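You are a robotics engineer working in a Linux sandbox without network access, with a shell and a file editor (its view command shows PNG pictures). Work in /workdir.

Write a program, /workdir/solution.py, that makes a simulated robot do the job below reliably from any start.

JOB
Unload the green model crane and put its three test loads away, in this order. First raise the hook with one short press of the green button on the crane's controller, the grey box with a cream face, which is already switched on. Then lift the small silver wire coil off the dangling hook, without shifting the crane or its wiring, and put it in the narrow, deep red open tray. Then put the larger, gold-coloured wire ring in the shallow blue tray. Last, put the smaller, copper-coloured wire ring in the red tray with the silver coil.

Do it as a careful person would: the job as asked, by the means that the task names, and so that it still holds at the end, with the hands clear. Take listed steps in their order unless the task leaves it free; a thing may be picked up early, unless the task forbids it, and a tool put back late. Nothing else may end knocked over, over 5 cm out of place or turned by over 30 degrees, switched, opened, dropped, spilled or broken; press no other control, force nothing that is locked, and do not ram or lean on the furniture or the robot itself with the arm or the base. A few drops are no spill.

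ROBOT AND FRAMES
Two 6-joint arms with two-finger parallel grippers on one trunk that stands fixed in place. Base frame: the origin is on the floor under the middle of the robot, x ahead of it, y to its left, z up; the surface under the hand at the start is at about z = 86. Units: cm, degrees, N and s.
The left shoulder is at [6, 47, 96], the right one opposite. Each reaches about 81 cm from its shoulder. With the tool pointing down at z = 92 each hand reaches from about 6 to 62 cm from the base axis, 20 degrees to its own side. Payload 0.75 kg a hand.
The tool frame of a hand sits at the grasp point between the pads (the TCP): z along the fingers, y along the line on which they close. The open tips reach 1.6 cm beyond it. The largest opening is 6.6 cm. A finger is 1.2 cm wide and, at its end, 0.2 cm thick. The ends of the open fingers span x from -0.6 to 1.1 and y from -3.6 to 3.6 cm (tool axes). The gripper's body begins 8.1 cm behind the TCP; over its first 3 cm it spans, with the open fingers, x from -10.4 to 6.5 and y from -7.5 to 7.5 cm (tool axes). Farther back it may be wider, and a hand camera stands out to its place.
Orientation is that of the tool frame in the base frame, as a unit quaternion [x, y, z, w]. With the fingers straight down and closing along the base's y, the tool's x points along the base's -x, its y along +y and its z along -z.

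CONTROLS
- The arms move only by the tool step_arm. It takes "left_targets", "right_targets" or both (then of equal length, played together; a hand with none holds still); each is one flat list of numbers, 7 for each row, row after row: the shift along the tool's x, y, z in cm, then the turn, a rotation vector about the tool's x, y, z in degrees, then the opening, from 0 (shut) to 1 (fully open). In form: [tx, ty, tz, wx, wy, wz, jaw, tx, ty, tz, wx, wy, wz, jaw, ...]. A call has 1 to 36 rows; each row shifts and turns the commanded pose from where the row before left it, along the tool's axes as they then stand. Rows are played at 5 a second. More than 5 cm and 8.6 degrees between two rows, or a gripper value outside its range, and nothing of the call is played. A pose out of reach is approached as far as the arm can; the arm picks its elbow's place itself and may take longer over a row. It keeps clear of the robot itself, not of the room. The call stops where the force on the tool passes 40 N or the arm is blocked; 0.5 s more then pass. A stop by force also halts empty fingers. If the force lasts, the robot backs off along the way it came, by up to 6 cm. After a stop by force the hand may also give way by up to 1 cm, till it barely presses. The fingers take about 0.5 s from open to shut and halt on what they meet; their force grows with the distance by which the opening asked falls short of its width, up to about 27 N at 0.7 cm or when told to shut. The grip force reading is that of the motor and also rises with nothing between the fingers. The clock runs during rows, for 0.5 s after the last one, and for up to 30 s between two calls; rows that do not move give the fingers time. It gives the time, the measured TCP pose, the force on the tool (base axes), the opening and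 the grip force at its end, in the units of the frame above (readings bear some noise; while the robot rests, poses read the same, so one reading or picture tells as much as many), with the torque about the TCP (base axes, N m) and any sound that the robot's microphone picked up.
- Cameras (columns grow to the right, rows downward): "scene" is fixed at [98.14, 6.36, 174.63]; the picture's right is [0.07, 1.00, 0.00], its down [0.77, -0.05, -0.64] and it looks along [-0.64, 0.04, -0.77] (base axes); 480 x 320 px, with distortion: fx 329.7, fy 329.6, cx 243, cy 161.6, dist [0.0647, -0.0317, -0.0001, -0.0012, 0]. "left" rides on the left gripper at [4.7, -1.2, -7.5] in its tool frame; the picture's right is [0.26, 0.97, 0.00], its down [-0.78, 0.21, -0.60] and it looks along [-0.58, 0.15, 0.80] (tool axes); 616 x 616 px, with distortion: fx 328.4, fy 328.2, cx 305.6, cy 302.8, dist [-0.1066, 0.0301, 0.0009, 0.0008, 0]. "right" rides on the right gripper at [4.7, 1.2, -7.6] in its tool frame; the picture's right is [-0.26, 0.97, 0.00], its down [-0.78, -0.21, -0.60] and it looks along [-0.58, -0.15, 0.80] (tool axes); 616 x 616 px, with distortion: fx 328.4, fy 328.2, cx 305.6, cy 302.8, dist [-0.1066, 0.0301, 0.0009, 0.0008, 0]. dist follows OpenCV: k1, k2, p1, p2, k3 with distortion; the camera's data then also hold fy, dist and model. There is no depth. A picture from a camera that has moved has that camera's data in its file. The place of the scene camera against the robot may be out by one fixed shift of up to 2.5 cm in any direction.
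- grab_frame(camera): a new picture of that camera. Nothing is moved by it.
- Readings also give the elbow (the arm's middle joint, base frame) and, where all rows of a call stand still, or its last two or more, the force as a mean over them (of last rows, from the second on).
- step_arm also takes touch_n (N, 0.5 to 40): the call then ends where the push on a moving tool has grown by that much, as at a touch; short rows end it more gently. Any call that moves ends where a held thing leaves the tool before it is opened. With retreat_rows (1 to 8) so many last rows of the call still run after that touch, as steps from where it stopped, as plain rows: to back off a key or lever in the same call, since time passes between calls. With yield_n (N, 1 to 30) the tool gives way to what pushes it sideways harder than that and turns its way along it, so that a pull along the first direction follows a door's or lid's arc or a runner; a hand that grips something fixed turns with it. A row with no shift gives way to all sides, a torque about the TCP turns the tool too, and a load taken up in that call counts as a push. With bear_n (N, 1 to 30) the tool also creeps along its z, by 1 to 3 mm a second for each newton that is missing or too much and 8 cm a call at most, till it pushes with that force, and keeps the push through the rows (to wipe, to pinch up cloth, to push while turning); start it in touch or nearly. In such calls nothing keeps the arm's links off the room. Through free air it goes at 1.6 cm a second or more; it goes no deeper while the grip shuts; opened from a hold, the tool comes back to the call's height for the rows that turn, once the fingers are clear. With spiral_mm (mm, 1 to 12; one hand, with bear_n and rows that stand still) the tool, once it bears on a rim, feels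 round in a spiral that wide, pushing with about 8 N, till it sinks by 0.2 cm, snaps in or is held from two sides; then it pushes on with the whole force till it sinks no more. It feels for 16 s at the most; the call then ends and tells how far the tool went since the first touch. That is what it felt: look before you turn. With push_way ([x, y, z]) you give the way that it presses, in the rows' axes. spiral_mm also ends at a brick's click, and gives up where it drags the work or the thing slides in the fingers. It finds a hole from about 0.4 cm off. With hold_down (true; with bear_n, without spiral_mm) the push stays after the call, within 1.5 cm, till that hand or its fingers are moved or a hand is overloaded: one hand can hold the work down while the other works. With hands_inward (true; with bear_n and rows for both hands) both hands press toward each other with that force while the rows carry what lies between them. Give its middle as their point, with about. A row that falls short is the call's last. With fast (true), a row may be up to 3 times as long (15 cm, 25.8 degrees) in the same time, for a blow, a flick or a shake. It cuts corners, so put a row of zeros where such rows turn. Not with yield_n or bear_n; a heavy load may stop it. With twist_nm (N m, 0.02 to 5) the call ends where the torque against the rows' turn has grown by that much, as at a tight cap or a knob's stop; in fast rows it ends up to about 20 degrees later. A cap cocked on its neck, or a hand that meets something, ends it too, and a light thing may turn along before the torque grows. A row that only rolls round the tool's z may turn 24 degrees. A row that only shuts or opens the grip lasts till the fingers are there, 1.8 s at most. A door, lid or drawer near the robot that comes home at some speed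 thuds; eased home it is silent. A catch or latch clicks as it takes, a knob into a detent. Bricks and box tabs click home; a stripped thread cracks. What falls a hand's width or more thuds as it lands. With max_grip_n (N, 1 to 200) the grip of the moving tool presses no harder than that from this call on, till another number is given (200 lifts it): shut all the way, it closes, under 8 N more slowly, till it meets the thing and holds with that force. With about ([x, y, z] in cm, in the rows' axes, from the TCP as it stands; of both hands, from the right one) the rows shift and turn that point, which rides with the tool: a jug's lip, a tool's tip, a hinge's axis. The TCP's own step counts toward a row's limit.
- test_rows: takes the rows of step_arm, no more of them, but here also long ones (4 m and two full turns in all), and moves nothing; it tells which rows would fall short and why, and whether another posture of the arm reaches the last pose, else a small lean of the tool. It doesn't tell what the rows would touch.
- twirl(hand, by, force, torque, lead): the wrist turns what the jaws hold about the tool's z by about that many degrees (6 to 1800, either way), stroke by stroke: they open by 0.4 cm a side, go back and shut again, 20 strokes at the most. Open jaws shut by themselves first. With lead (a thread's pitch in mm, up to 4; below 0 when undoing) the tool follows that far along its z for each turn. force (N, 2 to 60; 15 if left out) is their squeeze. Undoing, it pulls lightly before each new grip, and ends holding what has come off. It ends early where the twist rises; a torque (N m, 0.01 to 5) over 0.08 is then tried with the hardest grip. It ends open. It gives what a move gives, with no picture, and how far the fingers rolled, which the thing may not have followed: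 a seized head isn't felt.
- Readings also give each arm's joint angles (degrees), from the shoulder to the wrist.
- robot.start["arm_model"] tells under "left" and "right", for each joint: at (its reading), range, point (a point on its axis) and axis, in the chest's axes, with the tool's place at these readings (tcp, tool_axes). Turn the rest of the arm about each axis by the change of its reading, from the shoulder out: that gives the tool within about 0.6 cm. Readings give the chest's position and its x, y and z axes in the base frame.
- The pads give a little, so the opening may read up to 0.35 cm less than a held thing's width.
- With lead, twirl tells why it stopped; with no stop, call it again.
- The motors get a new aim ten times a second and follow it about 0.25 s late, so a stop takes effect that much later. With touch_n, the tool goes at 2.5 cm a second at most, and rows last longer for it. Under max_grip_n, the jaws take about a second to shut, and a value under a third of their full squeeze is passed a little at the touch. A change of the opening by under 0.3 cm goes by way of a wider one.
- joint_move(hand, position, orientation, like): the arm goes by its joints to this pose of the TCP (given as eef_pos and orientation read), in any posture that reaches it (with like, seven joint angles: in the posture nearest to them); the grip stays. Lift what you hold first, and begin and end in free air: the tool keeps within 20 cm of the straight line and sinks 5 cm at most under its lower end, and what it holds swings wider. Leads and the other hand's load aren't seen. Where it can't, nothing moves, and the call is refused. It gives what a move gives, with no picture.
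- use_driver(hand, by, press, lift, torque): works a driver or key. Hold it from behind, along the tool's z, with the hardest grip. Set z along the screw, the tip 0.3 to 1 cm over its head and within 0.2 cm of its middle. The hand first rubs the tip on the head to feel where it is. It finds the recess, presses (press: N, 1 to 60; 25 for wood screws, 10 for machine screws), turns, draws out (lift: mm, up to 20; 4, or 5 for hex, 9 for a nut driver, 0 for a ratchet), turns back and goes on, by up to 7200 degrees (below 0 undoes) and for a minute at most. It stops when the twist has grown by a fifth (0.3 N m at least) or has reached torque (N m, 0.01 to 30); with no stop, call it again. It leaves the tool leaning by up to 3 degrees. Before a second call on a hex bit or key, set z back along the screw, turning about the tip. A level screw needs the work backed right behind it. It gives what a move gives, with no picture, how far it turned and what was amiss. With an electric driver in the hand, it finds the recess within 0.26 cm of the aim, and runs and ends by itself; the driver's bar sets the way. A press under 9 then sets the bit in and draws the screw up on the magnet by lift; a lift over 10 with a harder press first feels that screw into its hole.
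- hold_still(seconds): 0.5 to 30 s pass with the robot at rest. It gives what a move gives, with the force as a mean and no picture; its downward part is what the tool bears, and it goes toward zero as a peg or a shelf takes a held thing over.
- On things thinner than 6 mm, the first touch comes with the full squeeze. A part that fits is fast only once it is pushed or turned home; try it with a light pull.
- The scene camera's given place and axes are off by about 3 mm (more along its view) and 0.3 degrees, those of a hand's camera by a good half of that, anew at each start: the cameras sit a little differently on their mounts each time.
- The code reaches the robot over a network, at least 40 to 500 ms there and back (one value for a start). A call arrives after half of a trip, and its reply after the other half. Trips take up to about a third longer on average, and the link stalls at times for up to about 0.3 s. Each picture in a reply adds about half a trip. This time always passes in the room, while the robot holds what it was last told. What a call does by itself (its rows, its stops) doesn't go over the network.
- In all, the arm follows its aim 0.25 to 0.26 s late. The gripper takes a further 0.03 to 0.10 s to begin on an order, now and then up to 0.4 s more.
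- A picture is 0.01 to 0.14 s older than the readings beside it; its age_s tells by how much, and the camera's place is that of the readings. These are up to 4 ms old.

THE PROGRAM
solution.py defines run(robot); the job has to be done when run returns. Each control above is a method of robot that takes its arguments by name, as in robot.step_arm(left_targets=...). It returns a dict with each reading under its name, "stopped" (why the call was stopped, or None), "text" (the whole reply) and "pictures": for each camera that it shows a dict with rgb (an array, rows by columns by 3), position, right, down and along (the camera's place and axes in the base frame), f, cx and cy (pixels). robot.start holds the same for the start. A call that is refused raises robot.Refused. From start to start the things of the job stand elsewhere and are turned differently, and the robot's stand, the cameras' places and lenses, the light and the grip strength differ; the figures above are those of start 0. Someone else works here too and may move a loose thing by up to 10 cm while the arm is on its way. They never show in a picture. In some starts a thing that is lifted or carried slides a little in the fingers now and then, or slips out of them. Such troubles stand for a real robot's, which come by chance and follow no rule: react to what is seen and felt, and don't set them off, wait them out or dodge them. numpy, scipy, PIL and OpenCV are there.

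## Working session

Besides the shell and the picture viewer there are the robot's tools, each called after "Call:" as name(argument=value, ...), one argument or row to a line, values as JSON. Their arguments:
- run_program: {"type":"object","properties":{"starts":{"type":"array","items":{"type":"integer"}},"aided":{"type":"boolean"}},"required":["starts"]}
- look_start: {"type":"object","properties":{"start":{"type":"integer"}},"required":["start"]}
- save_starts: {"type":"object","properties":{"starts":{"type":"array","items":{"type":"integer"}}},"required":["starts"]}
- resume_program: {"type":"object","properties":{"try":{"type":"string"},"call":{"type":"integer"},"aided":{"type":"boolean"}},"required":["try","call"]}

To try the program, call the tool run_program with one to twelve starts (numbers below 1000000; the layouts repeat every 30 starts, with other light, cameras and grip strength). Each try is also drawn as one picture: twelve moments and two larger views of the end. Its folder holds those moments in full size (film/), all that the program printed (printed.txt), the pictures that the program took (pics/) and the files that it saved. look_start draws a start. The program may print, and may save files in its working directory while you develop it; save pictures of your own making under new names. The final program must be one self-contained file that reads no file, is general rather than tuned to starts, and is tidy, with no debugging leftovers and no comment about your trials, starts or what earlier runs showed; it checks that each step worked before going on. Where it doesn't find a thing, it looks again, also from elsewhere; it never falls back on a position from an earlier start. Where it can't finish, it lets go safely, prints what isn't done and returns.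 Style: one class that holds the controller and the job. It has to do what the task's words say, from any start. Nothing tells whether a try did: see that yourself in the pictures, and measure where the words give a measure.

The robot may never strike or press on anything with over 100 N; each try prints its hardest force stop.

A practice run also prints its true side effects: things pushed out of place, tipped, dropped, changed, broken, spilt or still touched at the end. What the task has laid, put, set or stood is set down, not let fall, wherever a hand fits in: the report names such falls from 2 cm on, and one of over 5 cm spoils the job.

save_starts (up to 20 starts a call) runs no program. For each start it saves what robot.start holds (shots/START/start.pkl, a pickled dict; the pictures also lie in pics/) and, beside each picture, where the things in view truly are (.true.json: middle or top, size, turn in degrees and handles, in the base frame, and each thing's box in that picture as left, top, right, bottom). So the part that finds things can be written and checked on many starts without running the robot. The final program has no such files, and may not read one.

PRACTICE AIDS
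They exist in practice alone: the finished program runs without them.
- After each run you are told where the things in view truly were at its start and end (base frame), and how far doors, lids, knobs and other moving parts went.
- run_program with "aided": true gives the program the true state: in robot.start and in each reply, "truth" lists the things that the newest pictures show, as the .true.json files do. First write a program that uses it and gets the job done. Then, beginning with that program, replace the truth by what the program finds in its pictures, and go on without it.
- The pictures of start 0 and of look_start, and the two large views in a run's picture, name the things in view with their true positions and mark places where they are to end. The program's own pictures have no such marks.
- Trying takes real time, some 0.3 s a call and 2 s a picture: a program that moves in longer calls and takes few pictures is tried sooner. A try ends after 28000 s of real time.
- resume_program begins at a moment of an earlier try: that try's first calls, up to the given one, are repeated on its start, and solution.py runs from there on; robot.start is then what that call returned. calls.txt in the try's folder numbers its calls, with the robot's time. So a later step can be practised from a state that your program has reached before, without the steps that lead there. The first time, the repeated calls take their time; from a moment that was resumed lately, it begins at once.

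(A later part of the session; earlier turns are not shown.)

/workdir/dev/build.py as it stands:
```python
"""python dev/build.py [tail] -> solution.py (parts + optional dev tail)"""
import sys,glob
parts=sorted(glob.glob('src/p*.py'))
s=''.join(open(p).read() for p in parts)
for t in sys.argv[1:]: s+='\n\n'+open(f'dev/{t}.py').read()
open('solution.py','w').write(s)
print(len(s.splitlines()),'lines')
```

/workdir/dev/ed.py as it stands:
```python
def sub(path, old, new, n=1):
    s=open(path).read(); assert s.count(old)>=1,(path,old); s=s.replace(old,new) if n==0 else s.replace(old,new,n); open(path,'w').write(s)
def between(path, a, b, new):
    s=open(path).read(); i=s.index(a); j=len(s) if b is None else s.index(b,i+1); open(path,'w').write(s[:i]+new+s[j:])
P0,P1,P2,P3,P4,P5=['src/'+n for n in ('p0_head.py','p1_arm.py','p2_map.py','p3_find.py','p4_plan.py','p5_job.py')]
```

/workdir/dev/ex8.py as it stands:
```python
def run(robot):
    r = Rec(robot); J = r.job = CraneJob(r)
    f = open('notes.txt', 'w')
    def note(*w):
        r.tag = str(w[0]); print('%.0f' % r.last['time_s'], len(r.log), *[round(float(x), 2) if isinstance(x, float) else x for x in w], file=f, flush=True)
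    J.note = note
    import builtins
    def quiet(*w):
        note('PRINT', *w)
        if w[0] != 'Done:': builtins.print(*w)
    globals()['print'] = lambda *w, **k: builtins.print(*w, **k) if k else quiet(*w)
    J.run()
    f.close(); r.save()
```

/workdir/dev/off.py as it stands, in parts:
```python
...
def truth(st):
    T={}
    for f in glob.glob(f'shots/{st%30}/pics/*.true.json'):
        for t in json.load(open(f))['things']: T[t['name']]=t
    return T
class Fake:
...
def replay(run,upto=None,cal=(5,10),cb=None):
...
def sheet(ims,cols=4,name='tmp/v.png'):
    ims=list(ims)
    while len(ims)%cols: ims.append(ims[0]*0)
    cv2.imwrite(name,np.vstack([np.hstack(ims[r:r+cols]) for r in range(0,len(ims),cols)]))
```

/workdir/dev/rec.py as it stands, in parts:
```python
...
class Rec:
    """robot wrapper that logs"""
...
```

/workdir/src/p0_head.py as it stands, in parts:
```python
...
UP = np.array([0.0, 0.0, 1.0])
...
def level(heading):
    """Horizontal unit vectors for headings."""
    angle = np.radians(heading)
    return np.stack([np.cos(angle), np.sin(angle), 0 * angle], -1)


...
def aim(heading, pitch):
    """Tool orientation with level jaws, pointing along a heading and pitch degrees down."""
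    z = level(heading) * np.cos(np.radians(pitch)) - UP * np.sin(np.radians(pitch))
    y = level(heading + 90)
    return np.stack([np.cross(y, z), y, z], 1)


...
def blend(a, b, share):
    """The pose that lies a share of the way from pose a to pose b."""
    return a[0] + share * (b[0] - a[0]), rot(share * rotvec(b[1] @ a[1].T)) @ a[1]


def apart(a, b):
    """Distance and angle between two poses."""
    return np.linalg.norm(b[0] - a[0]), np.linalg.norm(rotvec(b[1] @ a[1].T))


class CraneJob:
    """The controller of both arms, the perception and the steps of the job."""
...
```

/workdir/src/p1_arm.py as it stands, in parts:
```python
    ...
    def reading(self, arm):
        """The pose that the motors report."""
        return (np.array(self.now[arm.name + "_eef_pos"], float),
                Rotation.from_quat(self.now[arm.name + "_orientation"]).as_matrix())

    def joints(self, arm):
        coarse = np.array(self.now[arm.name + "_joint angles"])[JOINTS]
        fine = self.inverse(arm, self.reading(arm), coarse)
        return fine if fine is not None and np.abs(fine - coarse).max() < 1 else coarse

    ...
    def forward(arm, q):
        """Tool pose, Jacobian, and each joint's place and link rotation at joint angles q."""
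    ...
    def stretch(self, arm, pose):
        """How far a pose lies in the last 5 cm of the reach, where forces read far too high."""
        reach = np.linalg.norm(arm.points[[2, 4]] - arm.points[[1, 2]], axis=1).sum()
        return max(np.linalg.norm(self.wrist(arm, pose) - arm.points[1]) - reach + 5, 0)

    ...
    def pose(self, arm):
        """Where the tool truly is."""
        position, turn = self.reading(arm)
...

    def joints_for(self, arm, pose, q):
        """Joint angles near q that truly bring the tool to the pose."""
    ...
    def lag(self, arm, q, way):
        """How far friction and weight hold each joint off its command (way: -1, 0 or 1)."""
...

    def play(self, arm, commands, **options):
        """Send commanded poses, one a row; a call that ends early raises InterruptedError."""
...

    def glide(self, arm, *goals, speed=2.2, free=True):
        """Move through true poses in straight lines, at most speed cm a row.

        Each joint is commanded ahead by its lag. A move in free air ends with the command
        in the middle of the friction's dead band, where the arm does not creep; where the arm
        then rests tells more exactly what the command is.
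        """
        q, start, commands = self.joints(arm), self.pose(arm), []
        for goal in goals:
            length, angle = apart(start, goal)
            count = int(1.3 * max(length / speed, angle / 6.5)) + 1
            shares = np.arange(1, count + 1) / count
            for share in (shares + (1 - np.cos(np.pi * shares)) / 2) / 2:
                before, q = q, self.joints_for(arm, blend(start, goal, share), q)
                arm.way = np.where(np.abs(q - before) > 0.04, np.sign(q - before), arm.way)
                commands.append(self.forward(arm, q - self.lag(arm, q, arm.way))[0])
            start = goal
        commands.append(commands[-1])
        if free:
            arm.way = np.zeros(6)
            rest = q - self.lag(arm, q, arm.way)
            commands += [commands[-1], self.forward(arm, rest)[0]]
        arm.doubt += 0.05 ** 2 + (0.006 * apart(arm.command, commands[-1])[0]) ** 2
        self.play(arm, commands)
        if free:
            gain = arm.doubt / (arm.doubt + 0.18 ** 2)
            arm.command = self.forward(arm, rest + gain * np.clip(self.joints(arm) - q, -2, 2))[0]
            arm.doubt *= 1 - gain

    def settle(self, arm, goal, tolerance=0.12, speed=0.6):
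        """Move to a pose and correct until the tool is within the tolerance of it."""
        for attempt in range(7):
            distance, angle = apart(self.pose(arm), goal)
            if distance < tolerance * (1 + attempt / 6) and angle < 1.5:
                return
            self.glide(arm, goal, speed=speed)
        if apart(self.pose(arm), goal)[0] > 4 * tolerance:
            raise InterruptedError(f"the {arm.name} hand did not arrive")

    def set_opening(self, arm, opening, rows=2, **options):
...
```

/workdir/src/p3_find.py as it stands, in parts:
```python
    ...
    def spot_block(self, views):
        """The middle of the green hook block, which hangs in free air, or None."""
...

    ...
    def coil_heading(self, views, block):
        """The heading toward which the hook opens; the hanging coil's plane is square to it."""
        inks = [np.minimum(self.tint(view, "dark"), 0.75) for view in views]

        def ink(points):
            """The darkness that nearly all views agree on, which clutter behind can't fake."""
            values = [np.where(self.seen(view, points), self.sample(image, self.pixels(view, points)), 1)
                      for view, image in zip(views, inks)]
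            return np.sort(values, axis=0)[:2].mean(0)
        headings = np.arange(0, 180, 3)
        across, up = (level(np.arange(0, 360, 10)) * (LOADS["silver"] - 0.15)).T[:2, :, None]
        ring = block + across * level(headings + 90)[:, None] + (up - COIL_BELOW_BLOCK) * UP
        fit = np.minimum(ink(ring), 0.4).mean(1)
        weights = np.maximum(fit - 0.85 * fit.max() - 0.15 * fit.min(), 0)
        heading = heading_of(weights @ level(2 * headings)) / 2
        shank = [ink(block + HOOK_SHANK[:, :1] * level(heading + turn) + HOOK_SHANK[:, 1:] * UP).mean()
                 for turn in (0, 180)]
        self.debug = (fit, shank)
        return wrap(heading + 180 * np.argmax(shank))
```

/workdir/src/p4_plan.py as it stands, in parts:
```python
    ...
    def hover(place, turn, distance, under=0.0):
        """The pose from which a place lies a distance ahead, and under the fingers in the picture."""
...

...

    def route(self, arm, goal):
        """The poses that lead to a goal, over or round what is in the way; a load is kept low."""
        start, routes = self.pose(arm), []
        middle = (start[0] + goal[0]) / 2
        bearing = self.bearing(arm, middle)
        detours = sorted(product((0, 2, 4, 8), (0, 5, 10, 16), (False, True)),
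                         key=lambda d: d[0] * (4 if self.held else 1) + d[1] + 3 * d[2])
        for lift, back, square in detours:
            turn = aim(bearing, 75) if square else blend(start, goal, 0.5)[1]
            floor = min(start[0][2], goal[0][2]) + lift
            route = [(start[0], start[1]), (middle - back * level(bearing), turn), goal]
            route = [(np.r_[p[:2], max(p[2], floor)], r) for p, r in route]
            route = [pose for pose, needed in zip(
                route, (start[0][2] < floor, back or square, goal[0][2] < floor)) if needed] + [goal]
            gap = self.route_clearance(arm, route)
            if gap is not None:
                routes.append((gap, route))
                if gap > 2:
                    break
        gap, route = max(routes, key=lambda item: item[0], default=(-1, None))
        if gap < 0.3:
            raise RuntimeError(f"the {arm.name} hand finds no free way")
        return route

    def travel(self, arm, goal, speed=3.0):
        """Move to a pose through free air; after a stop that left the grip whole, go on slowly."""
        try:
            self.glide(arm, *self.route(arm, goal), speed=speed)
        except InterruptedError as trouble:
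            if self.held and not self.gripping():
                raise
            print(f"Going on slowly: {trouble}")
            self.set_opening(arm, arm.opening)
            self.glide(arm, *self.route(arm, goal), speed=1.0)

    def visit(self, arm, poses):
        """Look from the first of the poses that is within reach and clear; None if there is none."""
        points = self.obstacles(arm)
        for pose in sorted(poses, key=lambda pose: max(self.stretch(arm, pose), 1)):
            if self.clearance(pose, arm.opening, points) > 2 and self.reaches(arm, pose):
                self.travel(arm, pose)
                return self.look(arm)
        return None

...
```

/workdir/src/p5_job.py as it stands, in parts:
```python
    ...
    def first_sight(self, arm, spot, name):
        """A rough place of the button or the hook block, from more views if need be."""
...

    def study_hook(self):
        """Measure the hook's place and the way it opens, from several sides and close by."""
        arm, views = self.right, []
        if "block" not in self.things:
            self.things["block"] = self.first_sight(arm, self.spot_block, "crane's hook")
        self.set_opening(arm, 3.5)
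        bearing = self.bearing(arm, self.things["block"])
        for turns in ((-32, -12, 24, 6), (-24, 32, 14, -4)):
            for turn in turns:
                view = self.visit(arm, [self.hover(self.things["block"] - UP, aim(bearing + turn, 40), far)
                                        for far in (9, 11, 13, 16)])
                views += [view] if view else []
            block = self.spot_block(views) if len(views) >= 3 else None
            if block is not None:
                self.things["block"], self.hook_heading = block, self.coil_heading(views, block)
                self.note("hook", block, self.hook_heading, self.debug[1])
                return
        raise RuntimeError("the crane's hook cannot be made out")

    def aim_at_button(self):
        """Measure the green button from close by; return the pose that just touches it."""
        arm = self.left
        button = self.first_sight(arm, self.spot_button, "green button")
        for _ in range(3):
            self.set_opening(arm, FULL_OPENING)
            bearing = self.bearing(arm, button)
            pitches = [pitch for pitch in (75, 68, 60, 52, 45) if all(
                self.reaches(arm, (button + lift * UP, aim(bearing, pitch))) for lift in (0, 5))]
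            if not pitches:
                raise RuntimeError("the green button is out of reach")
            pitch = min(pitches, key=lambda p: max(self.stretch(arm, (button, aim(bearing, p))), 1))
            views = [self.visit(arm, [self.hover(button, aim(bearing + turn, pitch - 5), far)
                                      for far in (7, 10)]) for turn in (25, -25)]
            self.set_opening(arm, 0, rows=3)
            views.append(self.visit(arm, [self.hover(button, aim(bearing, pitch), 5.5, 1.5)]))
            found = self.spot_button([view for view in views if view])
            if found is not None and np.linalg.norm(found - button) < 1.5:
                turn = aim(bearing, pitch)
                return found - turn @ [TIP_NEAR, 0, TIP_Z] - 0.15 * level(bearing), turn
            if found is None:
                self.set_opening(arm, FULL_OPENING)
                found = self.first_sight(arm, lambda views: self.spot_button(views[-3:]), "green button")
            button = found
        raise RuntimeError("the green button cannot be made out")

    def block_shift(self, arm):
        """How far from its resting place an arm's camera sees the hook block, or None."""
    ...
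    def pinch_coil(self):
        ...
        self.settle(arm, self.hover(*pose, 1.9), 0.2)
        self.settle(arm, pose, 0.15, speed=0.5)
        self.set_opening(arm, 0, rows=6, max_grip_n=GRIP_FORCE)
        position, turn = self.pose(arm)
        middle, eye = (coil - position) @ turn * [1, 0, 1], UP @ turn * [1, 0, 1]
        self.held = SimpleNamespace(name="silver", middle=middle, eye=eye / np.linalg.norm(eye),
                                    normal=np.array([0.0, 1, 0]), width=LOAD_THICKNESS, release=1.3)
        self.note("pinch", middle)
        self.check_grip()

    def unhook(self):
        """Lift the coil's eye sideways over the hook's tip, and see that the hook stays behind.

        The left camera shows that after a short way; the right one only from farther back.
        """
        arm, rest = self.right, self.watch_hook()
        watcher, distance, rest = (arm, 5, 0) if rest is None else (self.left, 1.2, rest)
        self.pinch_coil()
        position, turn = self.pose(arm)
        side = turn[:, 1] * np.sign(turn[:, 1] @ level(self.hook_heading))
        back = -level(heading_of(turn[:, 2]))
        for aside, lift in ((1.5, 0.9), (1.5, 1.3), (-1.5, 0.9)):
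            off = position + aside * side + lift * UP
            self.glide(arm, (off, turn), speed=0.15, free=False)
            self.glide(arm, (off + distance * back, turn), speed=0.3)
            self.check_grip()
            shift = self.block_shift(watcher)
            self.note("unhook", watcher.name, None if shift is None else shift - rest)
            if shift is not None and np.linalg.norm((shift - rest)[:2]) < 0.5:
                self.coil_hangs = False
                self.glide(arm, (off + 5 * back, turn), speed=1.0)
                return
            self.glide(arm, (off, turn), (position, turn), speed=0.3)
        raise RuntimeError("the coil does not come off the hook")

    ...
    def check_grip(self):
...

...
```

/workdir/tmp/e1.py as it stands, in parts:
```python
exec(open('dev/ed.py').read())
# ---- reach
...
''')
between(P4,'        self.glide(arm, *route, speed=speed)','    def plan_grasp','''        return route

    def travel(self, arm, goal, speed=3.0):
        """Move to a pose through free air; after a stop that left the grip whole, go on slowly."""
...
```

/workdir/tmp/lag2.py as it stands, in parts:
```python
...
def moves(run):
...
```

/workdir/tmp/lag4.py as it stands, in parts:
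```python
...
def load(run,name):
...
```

```bash
cd /workdir; cat > tmp/a1.py <<'EOF'
exec(open('dev/off.py').read())
T=truth(5)
for n,t in T.items():
    c=t.get('centre',t.get('top'))
    if c and np.hypot(c[0]-62,c[1]+5)<16: print(n,{k:v for k,v in t.items() if k in('centre','size','turn','top')})
L=pickle.load(open('runs/015_start65/log.pkl','rb'))
ims=[L[i]['reply']['pictures'][L[i]['cam']]['rgb'][:,:,::-1] for i in (11,13,19,20)]
sheet(ims,2)
EOF
python tmp/a1.py
```

```text
solder coil {'centre': [62.3, -5.5, 91.7], 'size': [2.0, 0.3, 2.5]}
copper wire coil {'centre': [47.7, -12.0, 86.2], 'size': [2.2, 0.3, 2.7]}
steel rule {'centre': [62.3, -16.7, 86.0], 'size': [15.8, 1.3, 0.1]}
connector box {'centre': [60.2, -5.9, 88.0], 'size': [2.0, 4.0, 4.0]}
crane boom {'centre': [67.0, -10.4, 95.2]}
model crane {'centre': [66.4, -12.0, 89.8], 'size': [12.5, 7.0, 7.6]}
slewing gear {'centre': [66.2, -10.1, 88.1]}
control cable {'centre': [56.7, 2.3, 86.3]}
```

View /workdir/tmp/v.png

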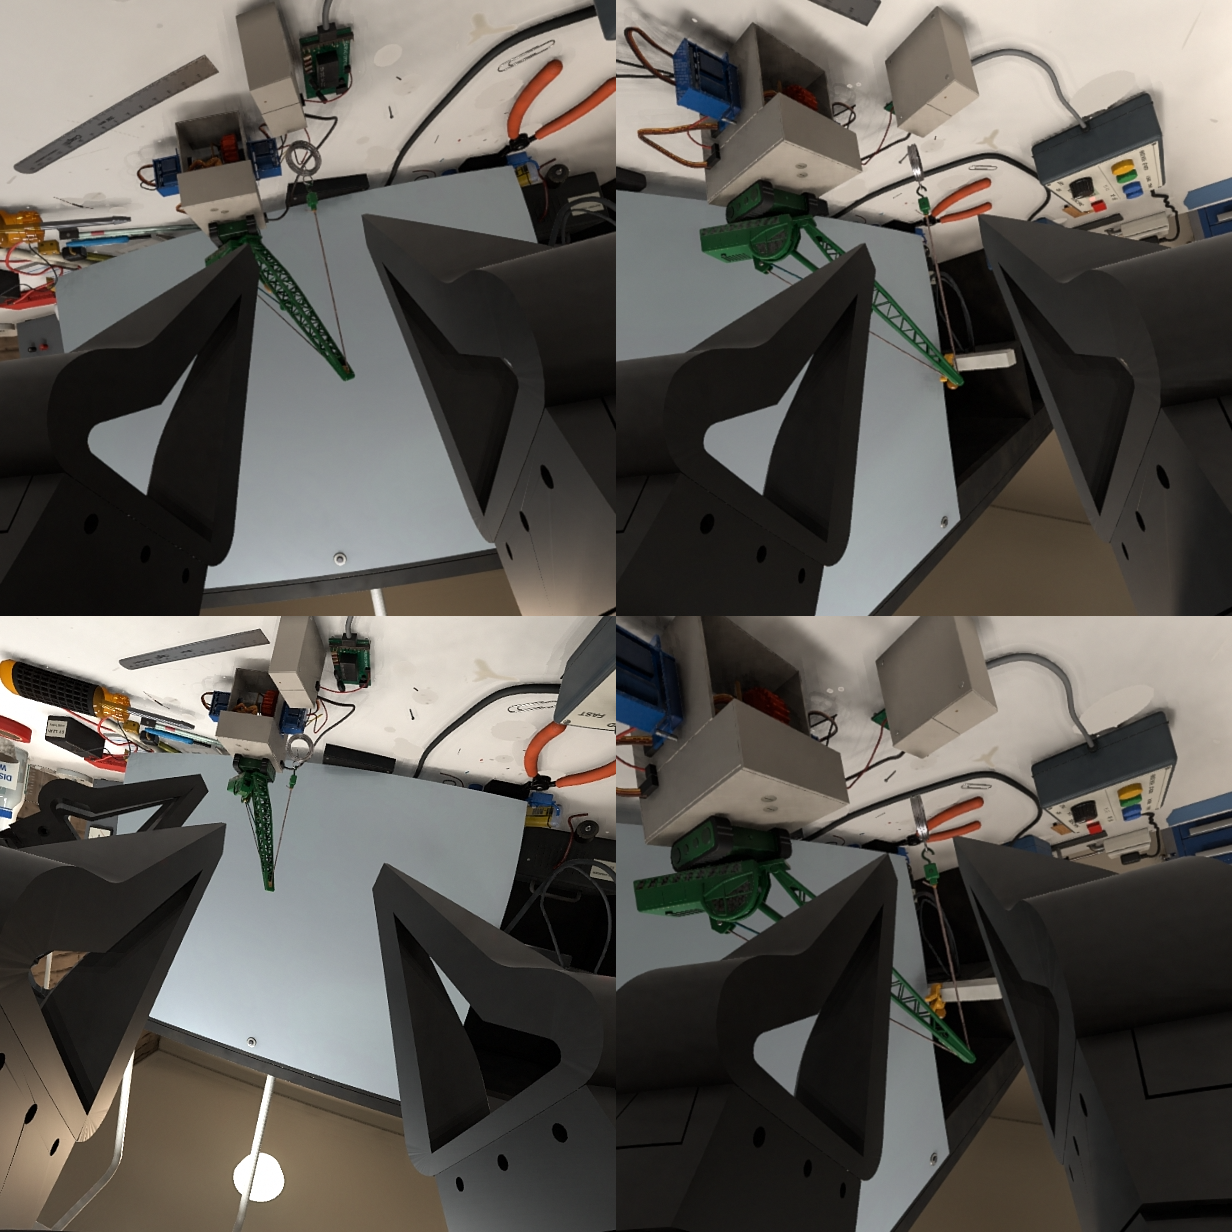

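```bash
cd /workdir; cat > tmp/a2.py <<'EOF'
exec(open('dev/off.py').read())
from multiprocessing import Pool
def f(run):
    J=replay(run,15)
    views=J.all[11:15]
    b=J.spot_block(views)
    if b is None: return run,None
    out=[]
    for d in ([0,0,0],2.5*level(62),-2.5*level(62),2.5*level(152),[0,0,1.2]+2.5*level(100)):
        J.coil_heading(views,b+d);fit=J.debug[0];out.append((round(fit.max(),2),round(np.median(fit),2)))
    return run,np.array(out).ravel()
runs=[d[5:] for d in sorted(glob.glob('runs/01[45]_start*'))]
with Pool(4) as p:
    for r in p.map(f,runs): print(*r)
EOF
nproc; time python tmp/a2.py
```

```text
2
014_start46 [0.37 0.15 0.06 0.04 0.16 0.11 0.01 0.   0.06 0.05]
014_start60 [ 0.39  0.18  0.03  0.02  0.18  0.13  0.01 -0.    0.1   0.08]
014_start62 [ 0.39  0.19  0.04  0.02  0.24  0.18 -0.01 -0.02  0.12  0.09]
014_start65 [ 0.38  0.18  0.04  0.03  0.16  0.13 -0.   -0.01  0.06  0.05]
014_start66 [ 0.38  0.15  0.03  0.02  0.13  0.1   0.   -0.    0.07  0.06]
014_start67 [0.37 0.18 0.06 0.05 0.11 0.08 0.01 0.   0.07 0.07]
014_start69 [0.38 0.18 0.04 0.03 0.13 0.1  0.   0.   0.09 0.08]
014_start74 [ 0.39  0.19  0.04  0.03  0.21  0.15 -0.01 -0.01  0.11  0.08]
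014_start75 [0.39 0.2  0.05 0.04 0.17 0.12 0.01 0.   0.14 0.11]
014_start78 [ 0.38  0.18  0.03  0.02  0.17  0.12 -0.01 -0.02  0.08  0.08]
015_start46 [0.37 0.15 0.05 0.03 0.17 0.13 0.   0.   0.06 0.06]
015_start62 [ 0.39  0.2   0.04  0.03  0.23  0.18 -0.01 -0.01  0.12  0.11]
015_start65 [ 0.38  0.19  0.05  0.03  0.15  0.13 -0.   -0.01  0.09  0.08]
015_start78 [ 0.38  0.18  0.03  0.02  0.14  0.11 -0.01 -0.01  0.09  0.08]
015_start80 [0.38 0.17 0.05 0.04 0.15 0.13 0.01 0.01 0.04 0.04]
015_start81 [ 0.38  0.17  0.05  0.03  0.15  0.11 -0.   -0.01  0.09  0.08]
015_start82 [ 0.38  0.16  0.05  0.03  0.14  0.12 -0.01 -0.01  0.1   0.08]
015_start83 [0.37 0.15 0.03 0.03 0.14 0.11 0.01 0.   0.04 0.04]
015_start85 [ 0.38  0.14  0.02  0.01  0.14  0.12 -0.   -0.01  0.05  0.05]
015_start86 [0.38 0.18 0.06 0.04 0.15 0.11 0.   0.   0.09 0.08]
real	2m13.576s
user	3m58.287s
sys	0m20.046s
```

```bash
cd /workdir; grep -h "stopped" runs/*/notes.txt runs/*/printed.txt 2>/dev/null | cut -c1-220 | sort | uniq | head; cat > tmp/a3.py <<'EOF'
exec(open('dev/off.py').read())
f=Fake();rows=[]
for d in sorted(glob.glob('runs/01[345]_start*')):
    f.start=pickle.load(open(d+'/start.pkl','rb'));J=CraneJob(f)
    best=(0,)
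    for tag,kw,r in pickle.load(open(d+'/moves.pkl','rb')):
        a=J.left if 'left_targets' in kw else J.right;J.now=r
        F=np.linalg.norm(r[a.name+'_force']);s=J.stretch(a,J.reading(a));rows.append((s,F,a is J.left))
        if F>best[0]: best=(round(F),round(s,1),a.name,tag,round(r['time_s']))
    print(d[5:],*best,end=' | ')
rows=np.array(rows);print()
for lo,hi in ((0,0.01),(0.01,1),(1,2),(2,2.7),(2.7,5)):
    m=(rows[:,0]>=lo)&(rows[:,0]<hi)
    if m.any(): print(lo,hi,m.sum(),np.percentile(rows[m,1],[50,90,99,100]))
EOF
python tmp/a3.py
```

```text
    raise InterruptedError(self.now["stopped"] or "a pose was out of reach")
140 25 PRINT Looking again: stopped in row 15 (right hand): the force on the tool passed its limit at 40 N (the readings are from after the stop) (hand on the other arm); the commanded pose is now the measured one
202 29 PRINT Looking again: stopped in row 11 (right hand): the held thing left the tool; the commanded pose is now the measured one
214 32 PRINT Looking again: stopped in row 13 (right hand): the held thing left the tool; the commanded pose is now the measured one
264 38 PRINT Stopping: stopped in row 7 (right hand): the force on the tool passed its limit at 40 N (the readings are from after the stop); the commanded pose is now the measured one. Not done: put the copper load in th
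96 19 PRINT The press was cut short: stopped in row 4 (left hand): the force on the tool passed its limit at 40 N (the readings are from after the stop); the commanded pose is now the measured one
InterruptedError: stopped in row 7 (right hand): the force on the tool passed its limit at 40 N (the readings are from after the stop); the commanded pose is now the measured one
Looking again: stopped in row 11 (right hand): the held thing left the tool; the commanded pose is now the measured one
Looking again: stopped in row 13 (right hand): the held thing left the tool; the commanded pose is now the measured one
Looking again: stopped in row 15 (right hand): the force on the tool passed its limit at 40 N (the readings are from after the stop) (hand on the other arm); the commanded pose is now the measured one
013_start34 31 1.4 right grip 131 | 013_start41 30 0.5 right grip 115 | 013_start42 22 0 right grip 114 | 013_start43 37 2.6 left hook 74 | 013_start46 18 1.0 left hook 125 | 013_start47 24 0.4 right grip 107 | 013_start54 25 0 right grip 128 | 013_start59 31 0.8 right grip 99 | 014_start46 30 3.0 right release at 158 | 014_start60 33 2.7 left hook 81 | 014_start62 14 0 left hook 69 | 014_start65 26 0.3 right grip 130 | 014_start66 29 0.4 right grip 108 | 014_start67 31 2.8 right tray 145 | 014_start69 31 0.3 right grip 121 | 014_start74 30 3.4 left hook 80 | 014_start75 33 2.6 left hook 83 | 014_start78 22 1.0 left hook 93 | 015_start46 30 0 right grip 125 | 015_start62 24 0 right grip 108 | 015_start65 27 0.6 right unhook 119 | 015_start78 21 0 right grip 131 | 015_start80 28 2.9 right release at 230 | 015_start81 29 0.8 right unhook 141 | 015_start82 33 1.3 right grip 106 | 015_start83 24 0 right grip 115 | 015_start85 28 0.0 right grip 116 | 015_start86 25 0.4 right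 grip 124 | 
0 0.01 1662 [ 5.66 13.9  20.9  30.24]
0.01 1 247 [11.62 22.07 29.45 31.31]
1 2 205 [11.66 21.48 26.68 33.25]
2 2.7 86 [12.78 25.21 33.96 37.07]
2.7 5 113 [17.32 26.2  29.96 31.03]
```

```bash
cd /workdir; cat > tmp/e2.py <<'EOF'
exec(open('dev/ed.py').read())
between(P1,'    def glide(self','    def settle','''    def glide(self, arm, *goals, speed=2.2, free=True, again=True):
        """Move through true poses in straight lines, at most speed cm a row.

        Each joint is commanded ahead by its lag. A move in free air ends with the command
        in the middle of the friction's dead band, where the arm does not creep; where the arm
        then rests tells more exactly what the command is. Friction alone can read as a force
        that stops the arm, so after one such stop the move is finished slowly.
        """
        q, start, commands, legs = self.joints(arm), self.pose(arm), [], []
        for leg, goal in enumerate(goals):
            length, angle = apart(start, goal)
            count = int(1.3 * max(length / speed, angle / 6.5)) + 1
            shares = np.arange(1, count + 1) / count
            for share in (shares + (1 - np.cos(np.pi * shares)) / 2) / 2:
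                before, q = q, self.joints_for(arm, blend(start, goal, share), q)
                arm.way = np.where(np.abs(q - before) > 0.04, np.sign(q - before), arm.way)
                commands.append(self.forward(arm, q - self.lag(arm, q, arm.way))[0])
                legs.append((commands[-1][0], leg))
            start = goal
        commands.append(commands[-1])
        if free:
            arm.way = np.zeros(6)
            rest = q - self.lag(arm, q, arm.way)
            commands += [commands[-1], self.forward(arm, rest)[0]]
        arm.doubt += 0.05 ** 2 + (0.006 * apart(arm.command, commands[-1])[0]) ** 2
        try:
            self.play(arm, commands)
        except InterruptedError as trouble:
            if not again or "force" not in str(trouble):
                raise
            leg = min(legs, key=lambda item: np.linalg.norm(item[0] - arm.command[0]))[1]
            self.glide(arm, *goals[leg:], speed=min(speed, 1.0), free=free, again=False)
            return
        if free:
            gain = arm.doubt / (arm.doubt + 0.18 ** 2)
            arm.command = self.forward(arm, rest + gain * np.clip(self.joints(arm) - q, -2, 2))[0]
            arm.doubt *= 1 - gain

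''')
sub(P4,'''    def route(self, arm, goal):
        """The poses that lead to a goal, over or round what is in the way; a load is kept low."""
''','''    def travel(self, arm, goal, speed=3.0):
        """Move to a pose, over or round what is in the way; a load is kept low."""
''')
between(P4,'        return route\n','    def visit','''        self.glide(arm, *route, speed=speed)

''')
sub(P3,'''        """The heading toward which the hook opens; the hanging coil's plane is square to it."""''','''        """The heading toward which the hook opens, square to the coil; None if no coil hangs there."""''')
sub(P3,'''        weights = np.maximum(fit - 0.85''','''        if fit.max() - np.median(fit) < 0.11:
            return None
        weights = np.maximum(fit - 0.85''')
sub(P3,'        self.debug = (fit, shank)\n','')
between(P5,'    def study_hook','    def aim_at_button','''    def study_hook(self):
        """Measure the hook's place and the way it opens, and see whether the coil hangs on it."""
        arm, views, block = self.right, [], None
        if "block" not in self.things:
            self.things["block"] = self.first_sight(arm, self.spot_block, "crane's hook")
        self.set_opening(arm, 3.5)
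        bearing = self.bearing(arm, self.things["block"])
        for turns in ((-32, -12, 24, 6), (-24, 32, 14, -4)):
            for turn in turns:
                view = self.visit(arm, [self.hover(self.things["block"] - UP, aim(bearing + turn, 40), far)
                                        for far in (9, 11, 13, 16)])
                views += [view] if view else []
            block = self.spot_block(views) if len(views) >= 3 else None
            if block is not None:
                self.things["block"], self.hook_heading = block, self.coil_heading(views, block)
                self.note("hook", block, self.hook_heading)
                if self.hook_heading is not None:
                    return
        if block is None:
            raise RuntimeError("the crane's hook cannot be made out")
        self.coil_hangs = False

''')
sub(P5,'(self.left, 1.2, rest)','(self.left, 1.6, rest)')
sub(P5,'((1.5, 0.9), (1.5, 1.3), (-1.5, 0.9))','((1.5, 1.15), (1.5, 1.5), (-1.5, 1.15))')
sub(P5,'''            self.check_grip()
            shift = self.block_shift(watcher)
''','''            self.set_opening(arm, 0, rows=4)
            self.check_grip()
            shift = self.block_shift(watcher)
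''')
sub(P5,'np.linalg.norm((shift - rest)[:2]) < 0.5','np.linalg.norm((shift - rest)[:2]) < 0.4')
EOF
python tmp/e2.py; cat > dev/slip.py <<'EOF'
# dev only: emulated slips, chosen by a table keyed on the start's first reading
import os
class Slipper(Rec):
    plan = None   # (load name, tag, nth call with that tag, share of the rows)
    count = 0
    def step_arm(s, **kw):
        J = s.job
        if s.plan and J.held and J.held.name == s.plan[0] and s.tag == s.plan[1] and 'right_targets' in kw:
            s.count += 1
            if s.count == s.plan[2]:
                rows = np.reshape(kw['right_targets'], (-1, 7)); k = max(1, int(len(rows) * s.plan[3]))
                s.plan = None
                Rec.step_arm(s, right_targets=rows[:k].ravel().tolist())
                o = [0, 0, 0, 0, 0, 0, (J.held.width + 0.9) / 6.6]
                Rec.step_arm(s, right_targets=o * 4)
                r = Rec.step_arm(s, right_targets=[0] * 7 * 4)
                r = dict(r); r['stopped'] = 'emulated: the held thing left the tool'; s.last = r
                return r
        return Rec.step_arm(s, **kw)
PLANS = [('silver', 'grip', 2, 0.5), ('silver', 'unhook', 1, 0.9), ('silver', 'release', 1, 0.3), ('silver', 'release', 1, 0.7),
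         ('copper', 'release', 1, 0.85), ('gold', 'release', 1, 0.8)]
def Rec_(robot, R=Slipper):
    r = R(robot)
    k = int(open('/workdir/tmp/next').read()) if os.path.exists('/workdir/tmp/next') else int(abs(robot.start['left_eef_pos'][0]) * 100)
    r.plan = PLANS[k % len(PLANS)]; print('PLAN', r.plan, end='\n')
    return r
EOF
sed -e 's/r = Rec(robot)/r = Rec_(robot)/' dev/ex8.py > dev/ex9.py; python dev/build.py rec ex8
```

```text
1453 lines
```

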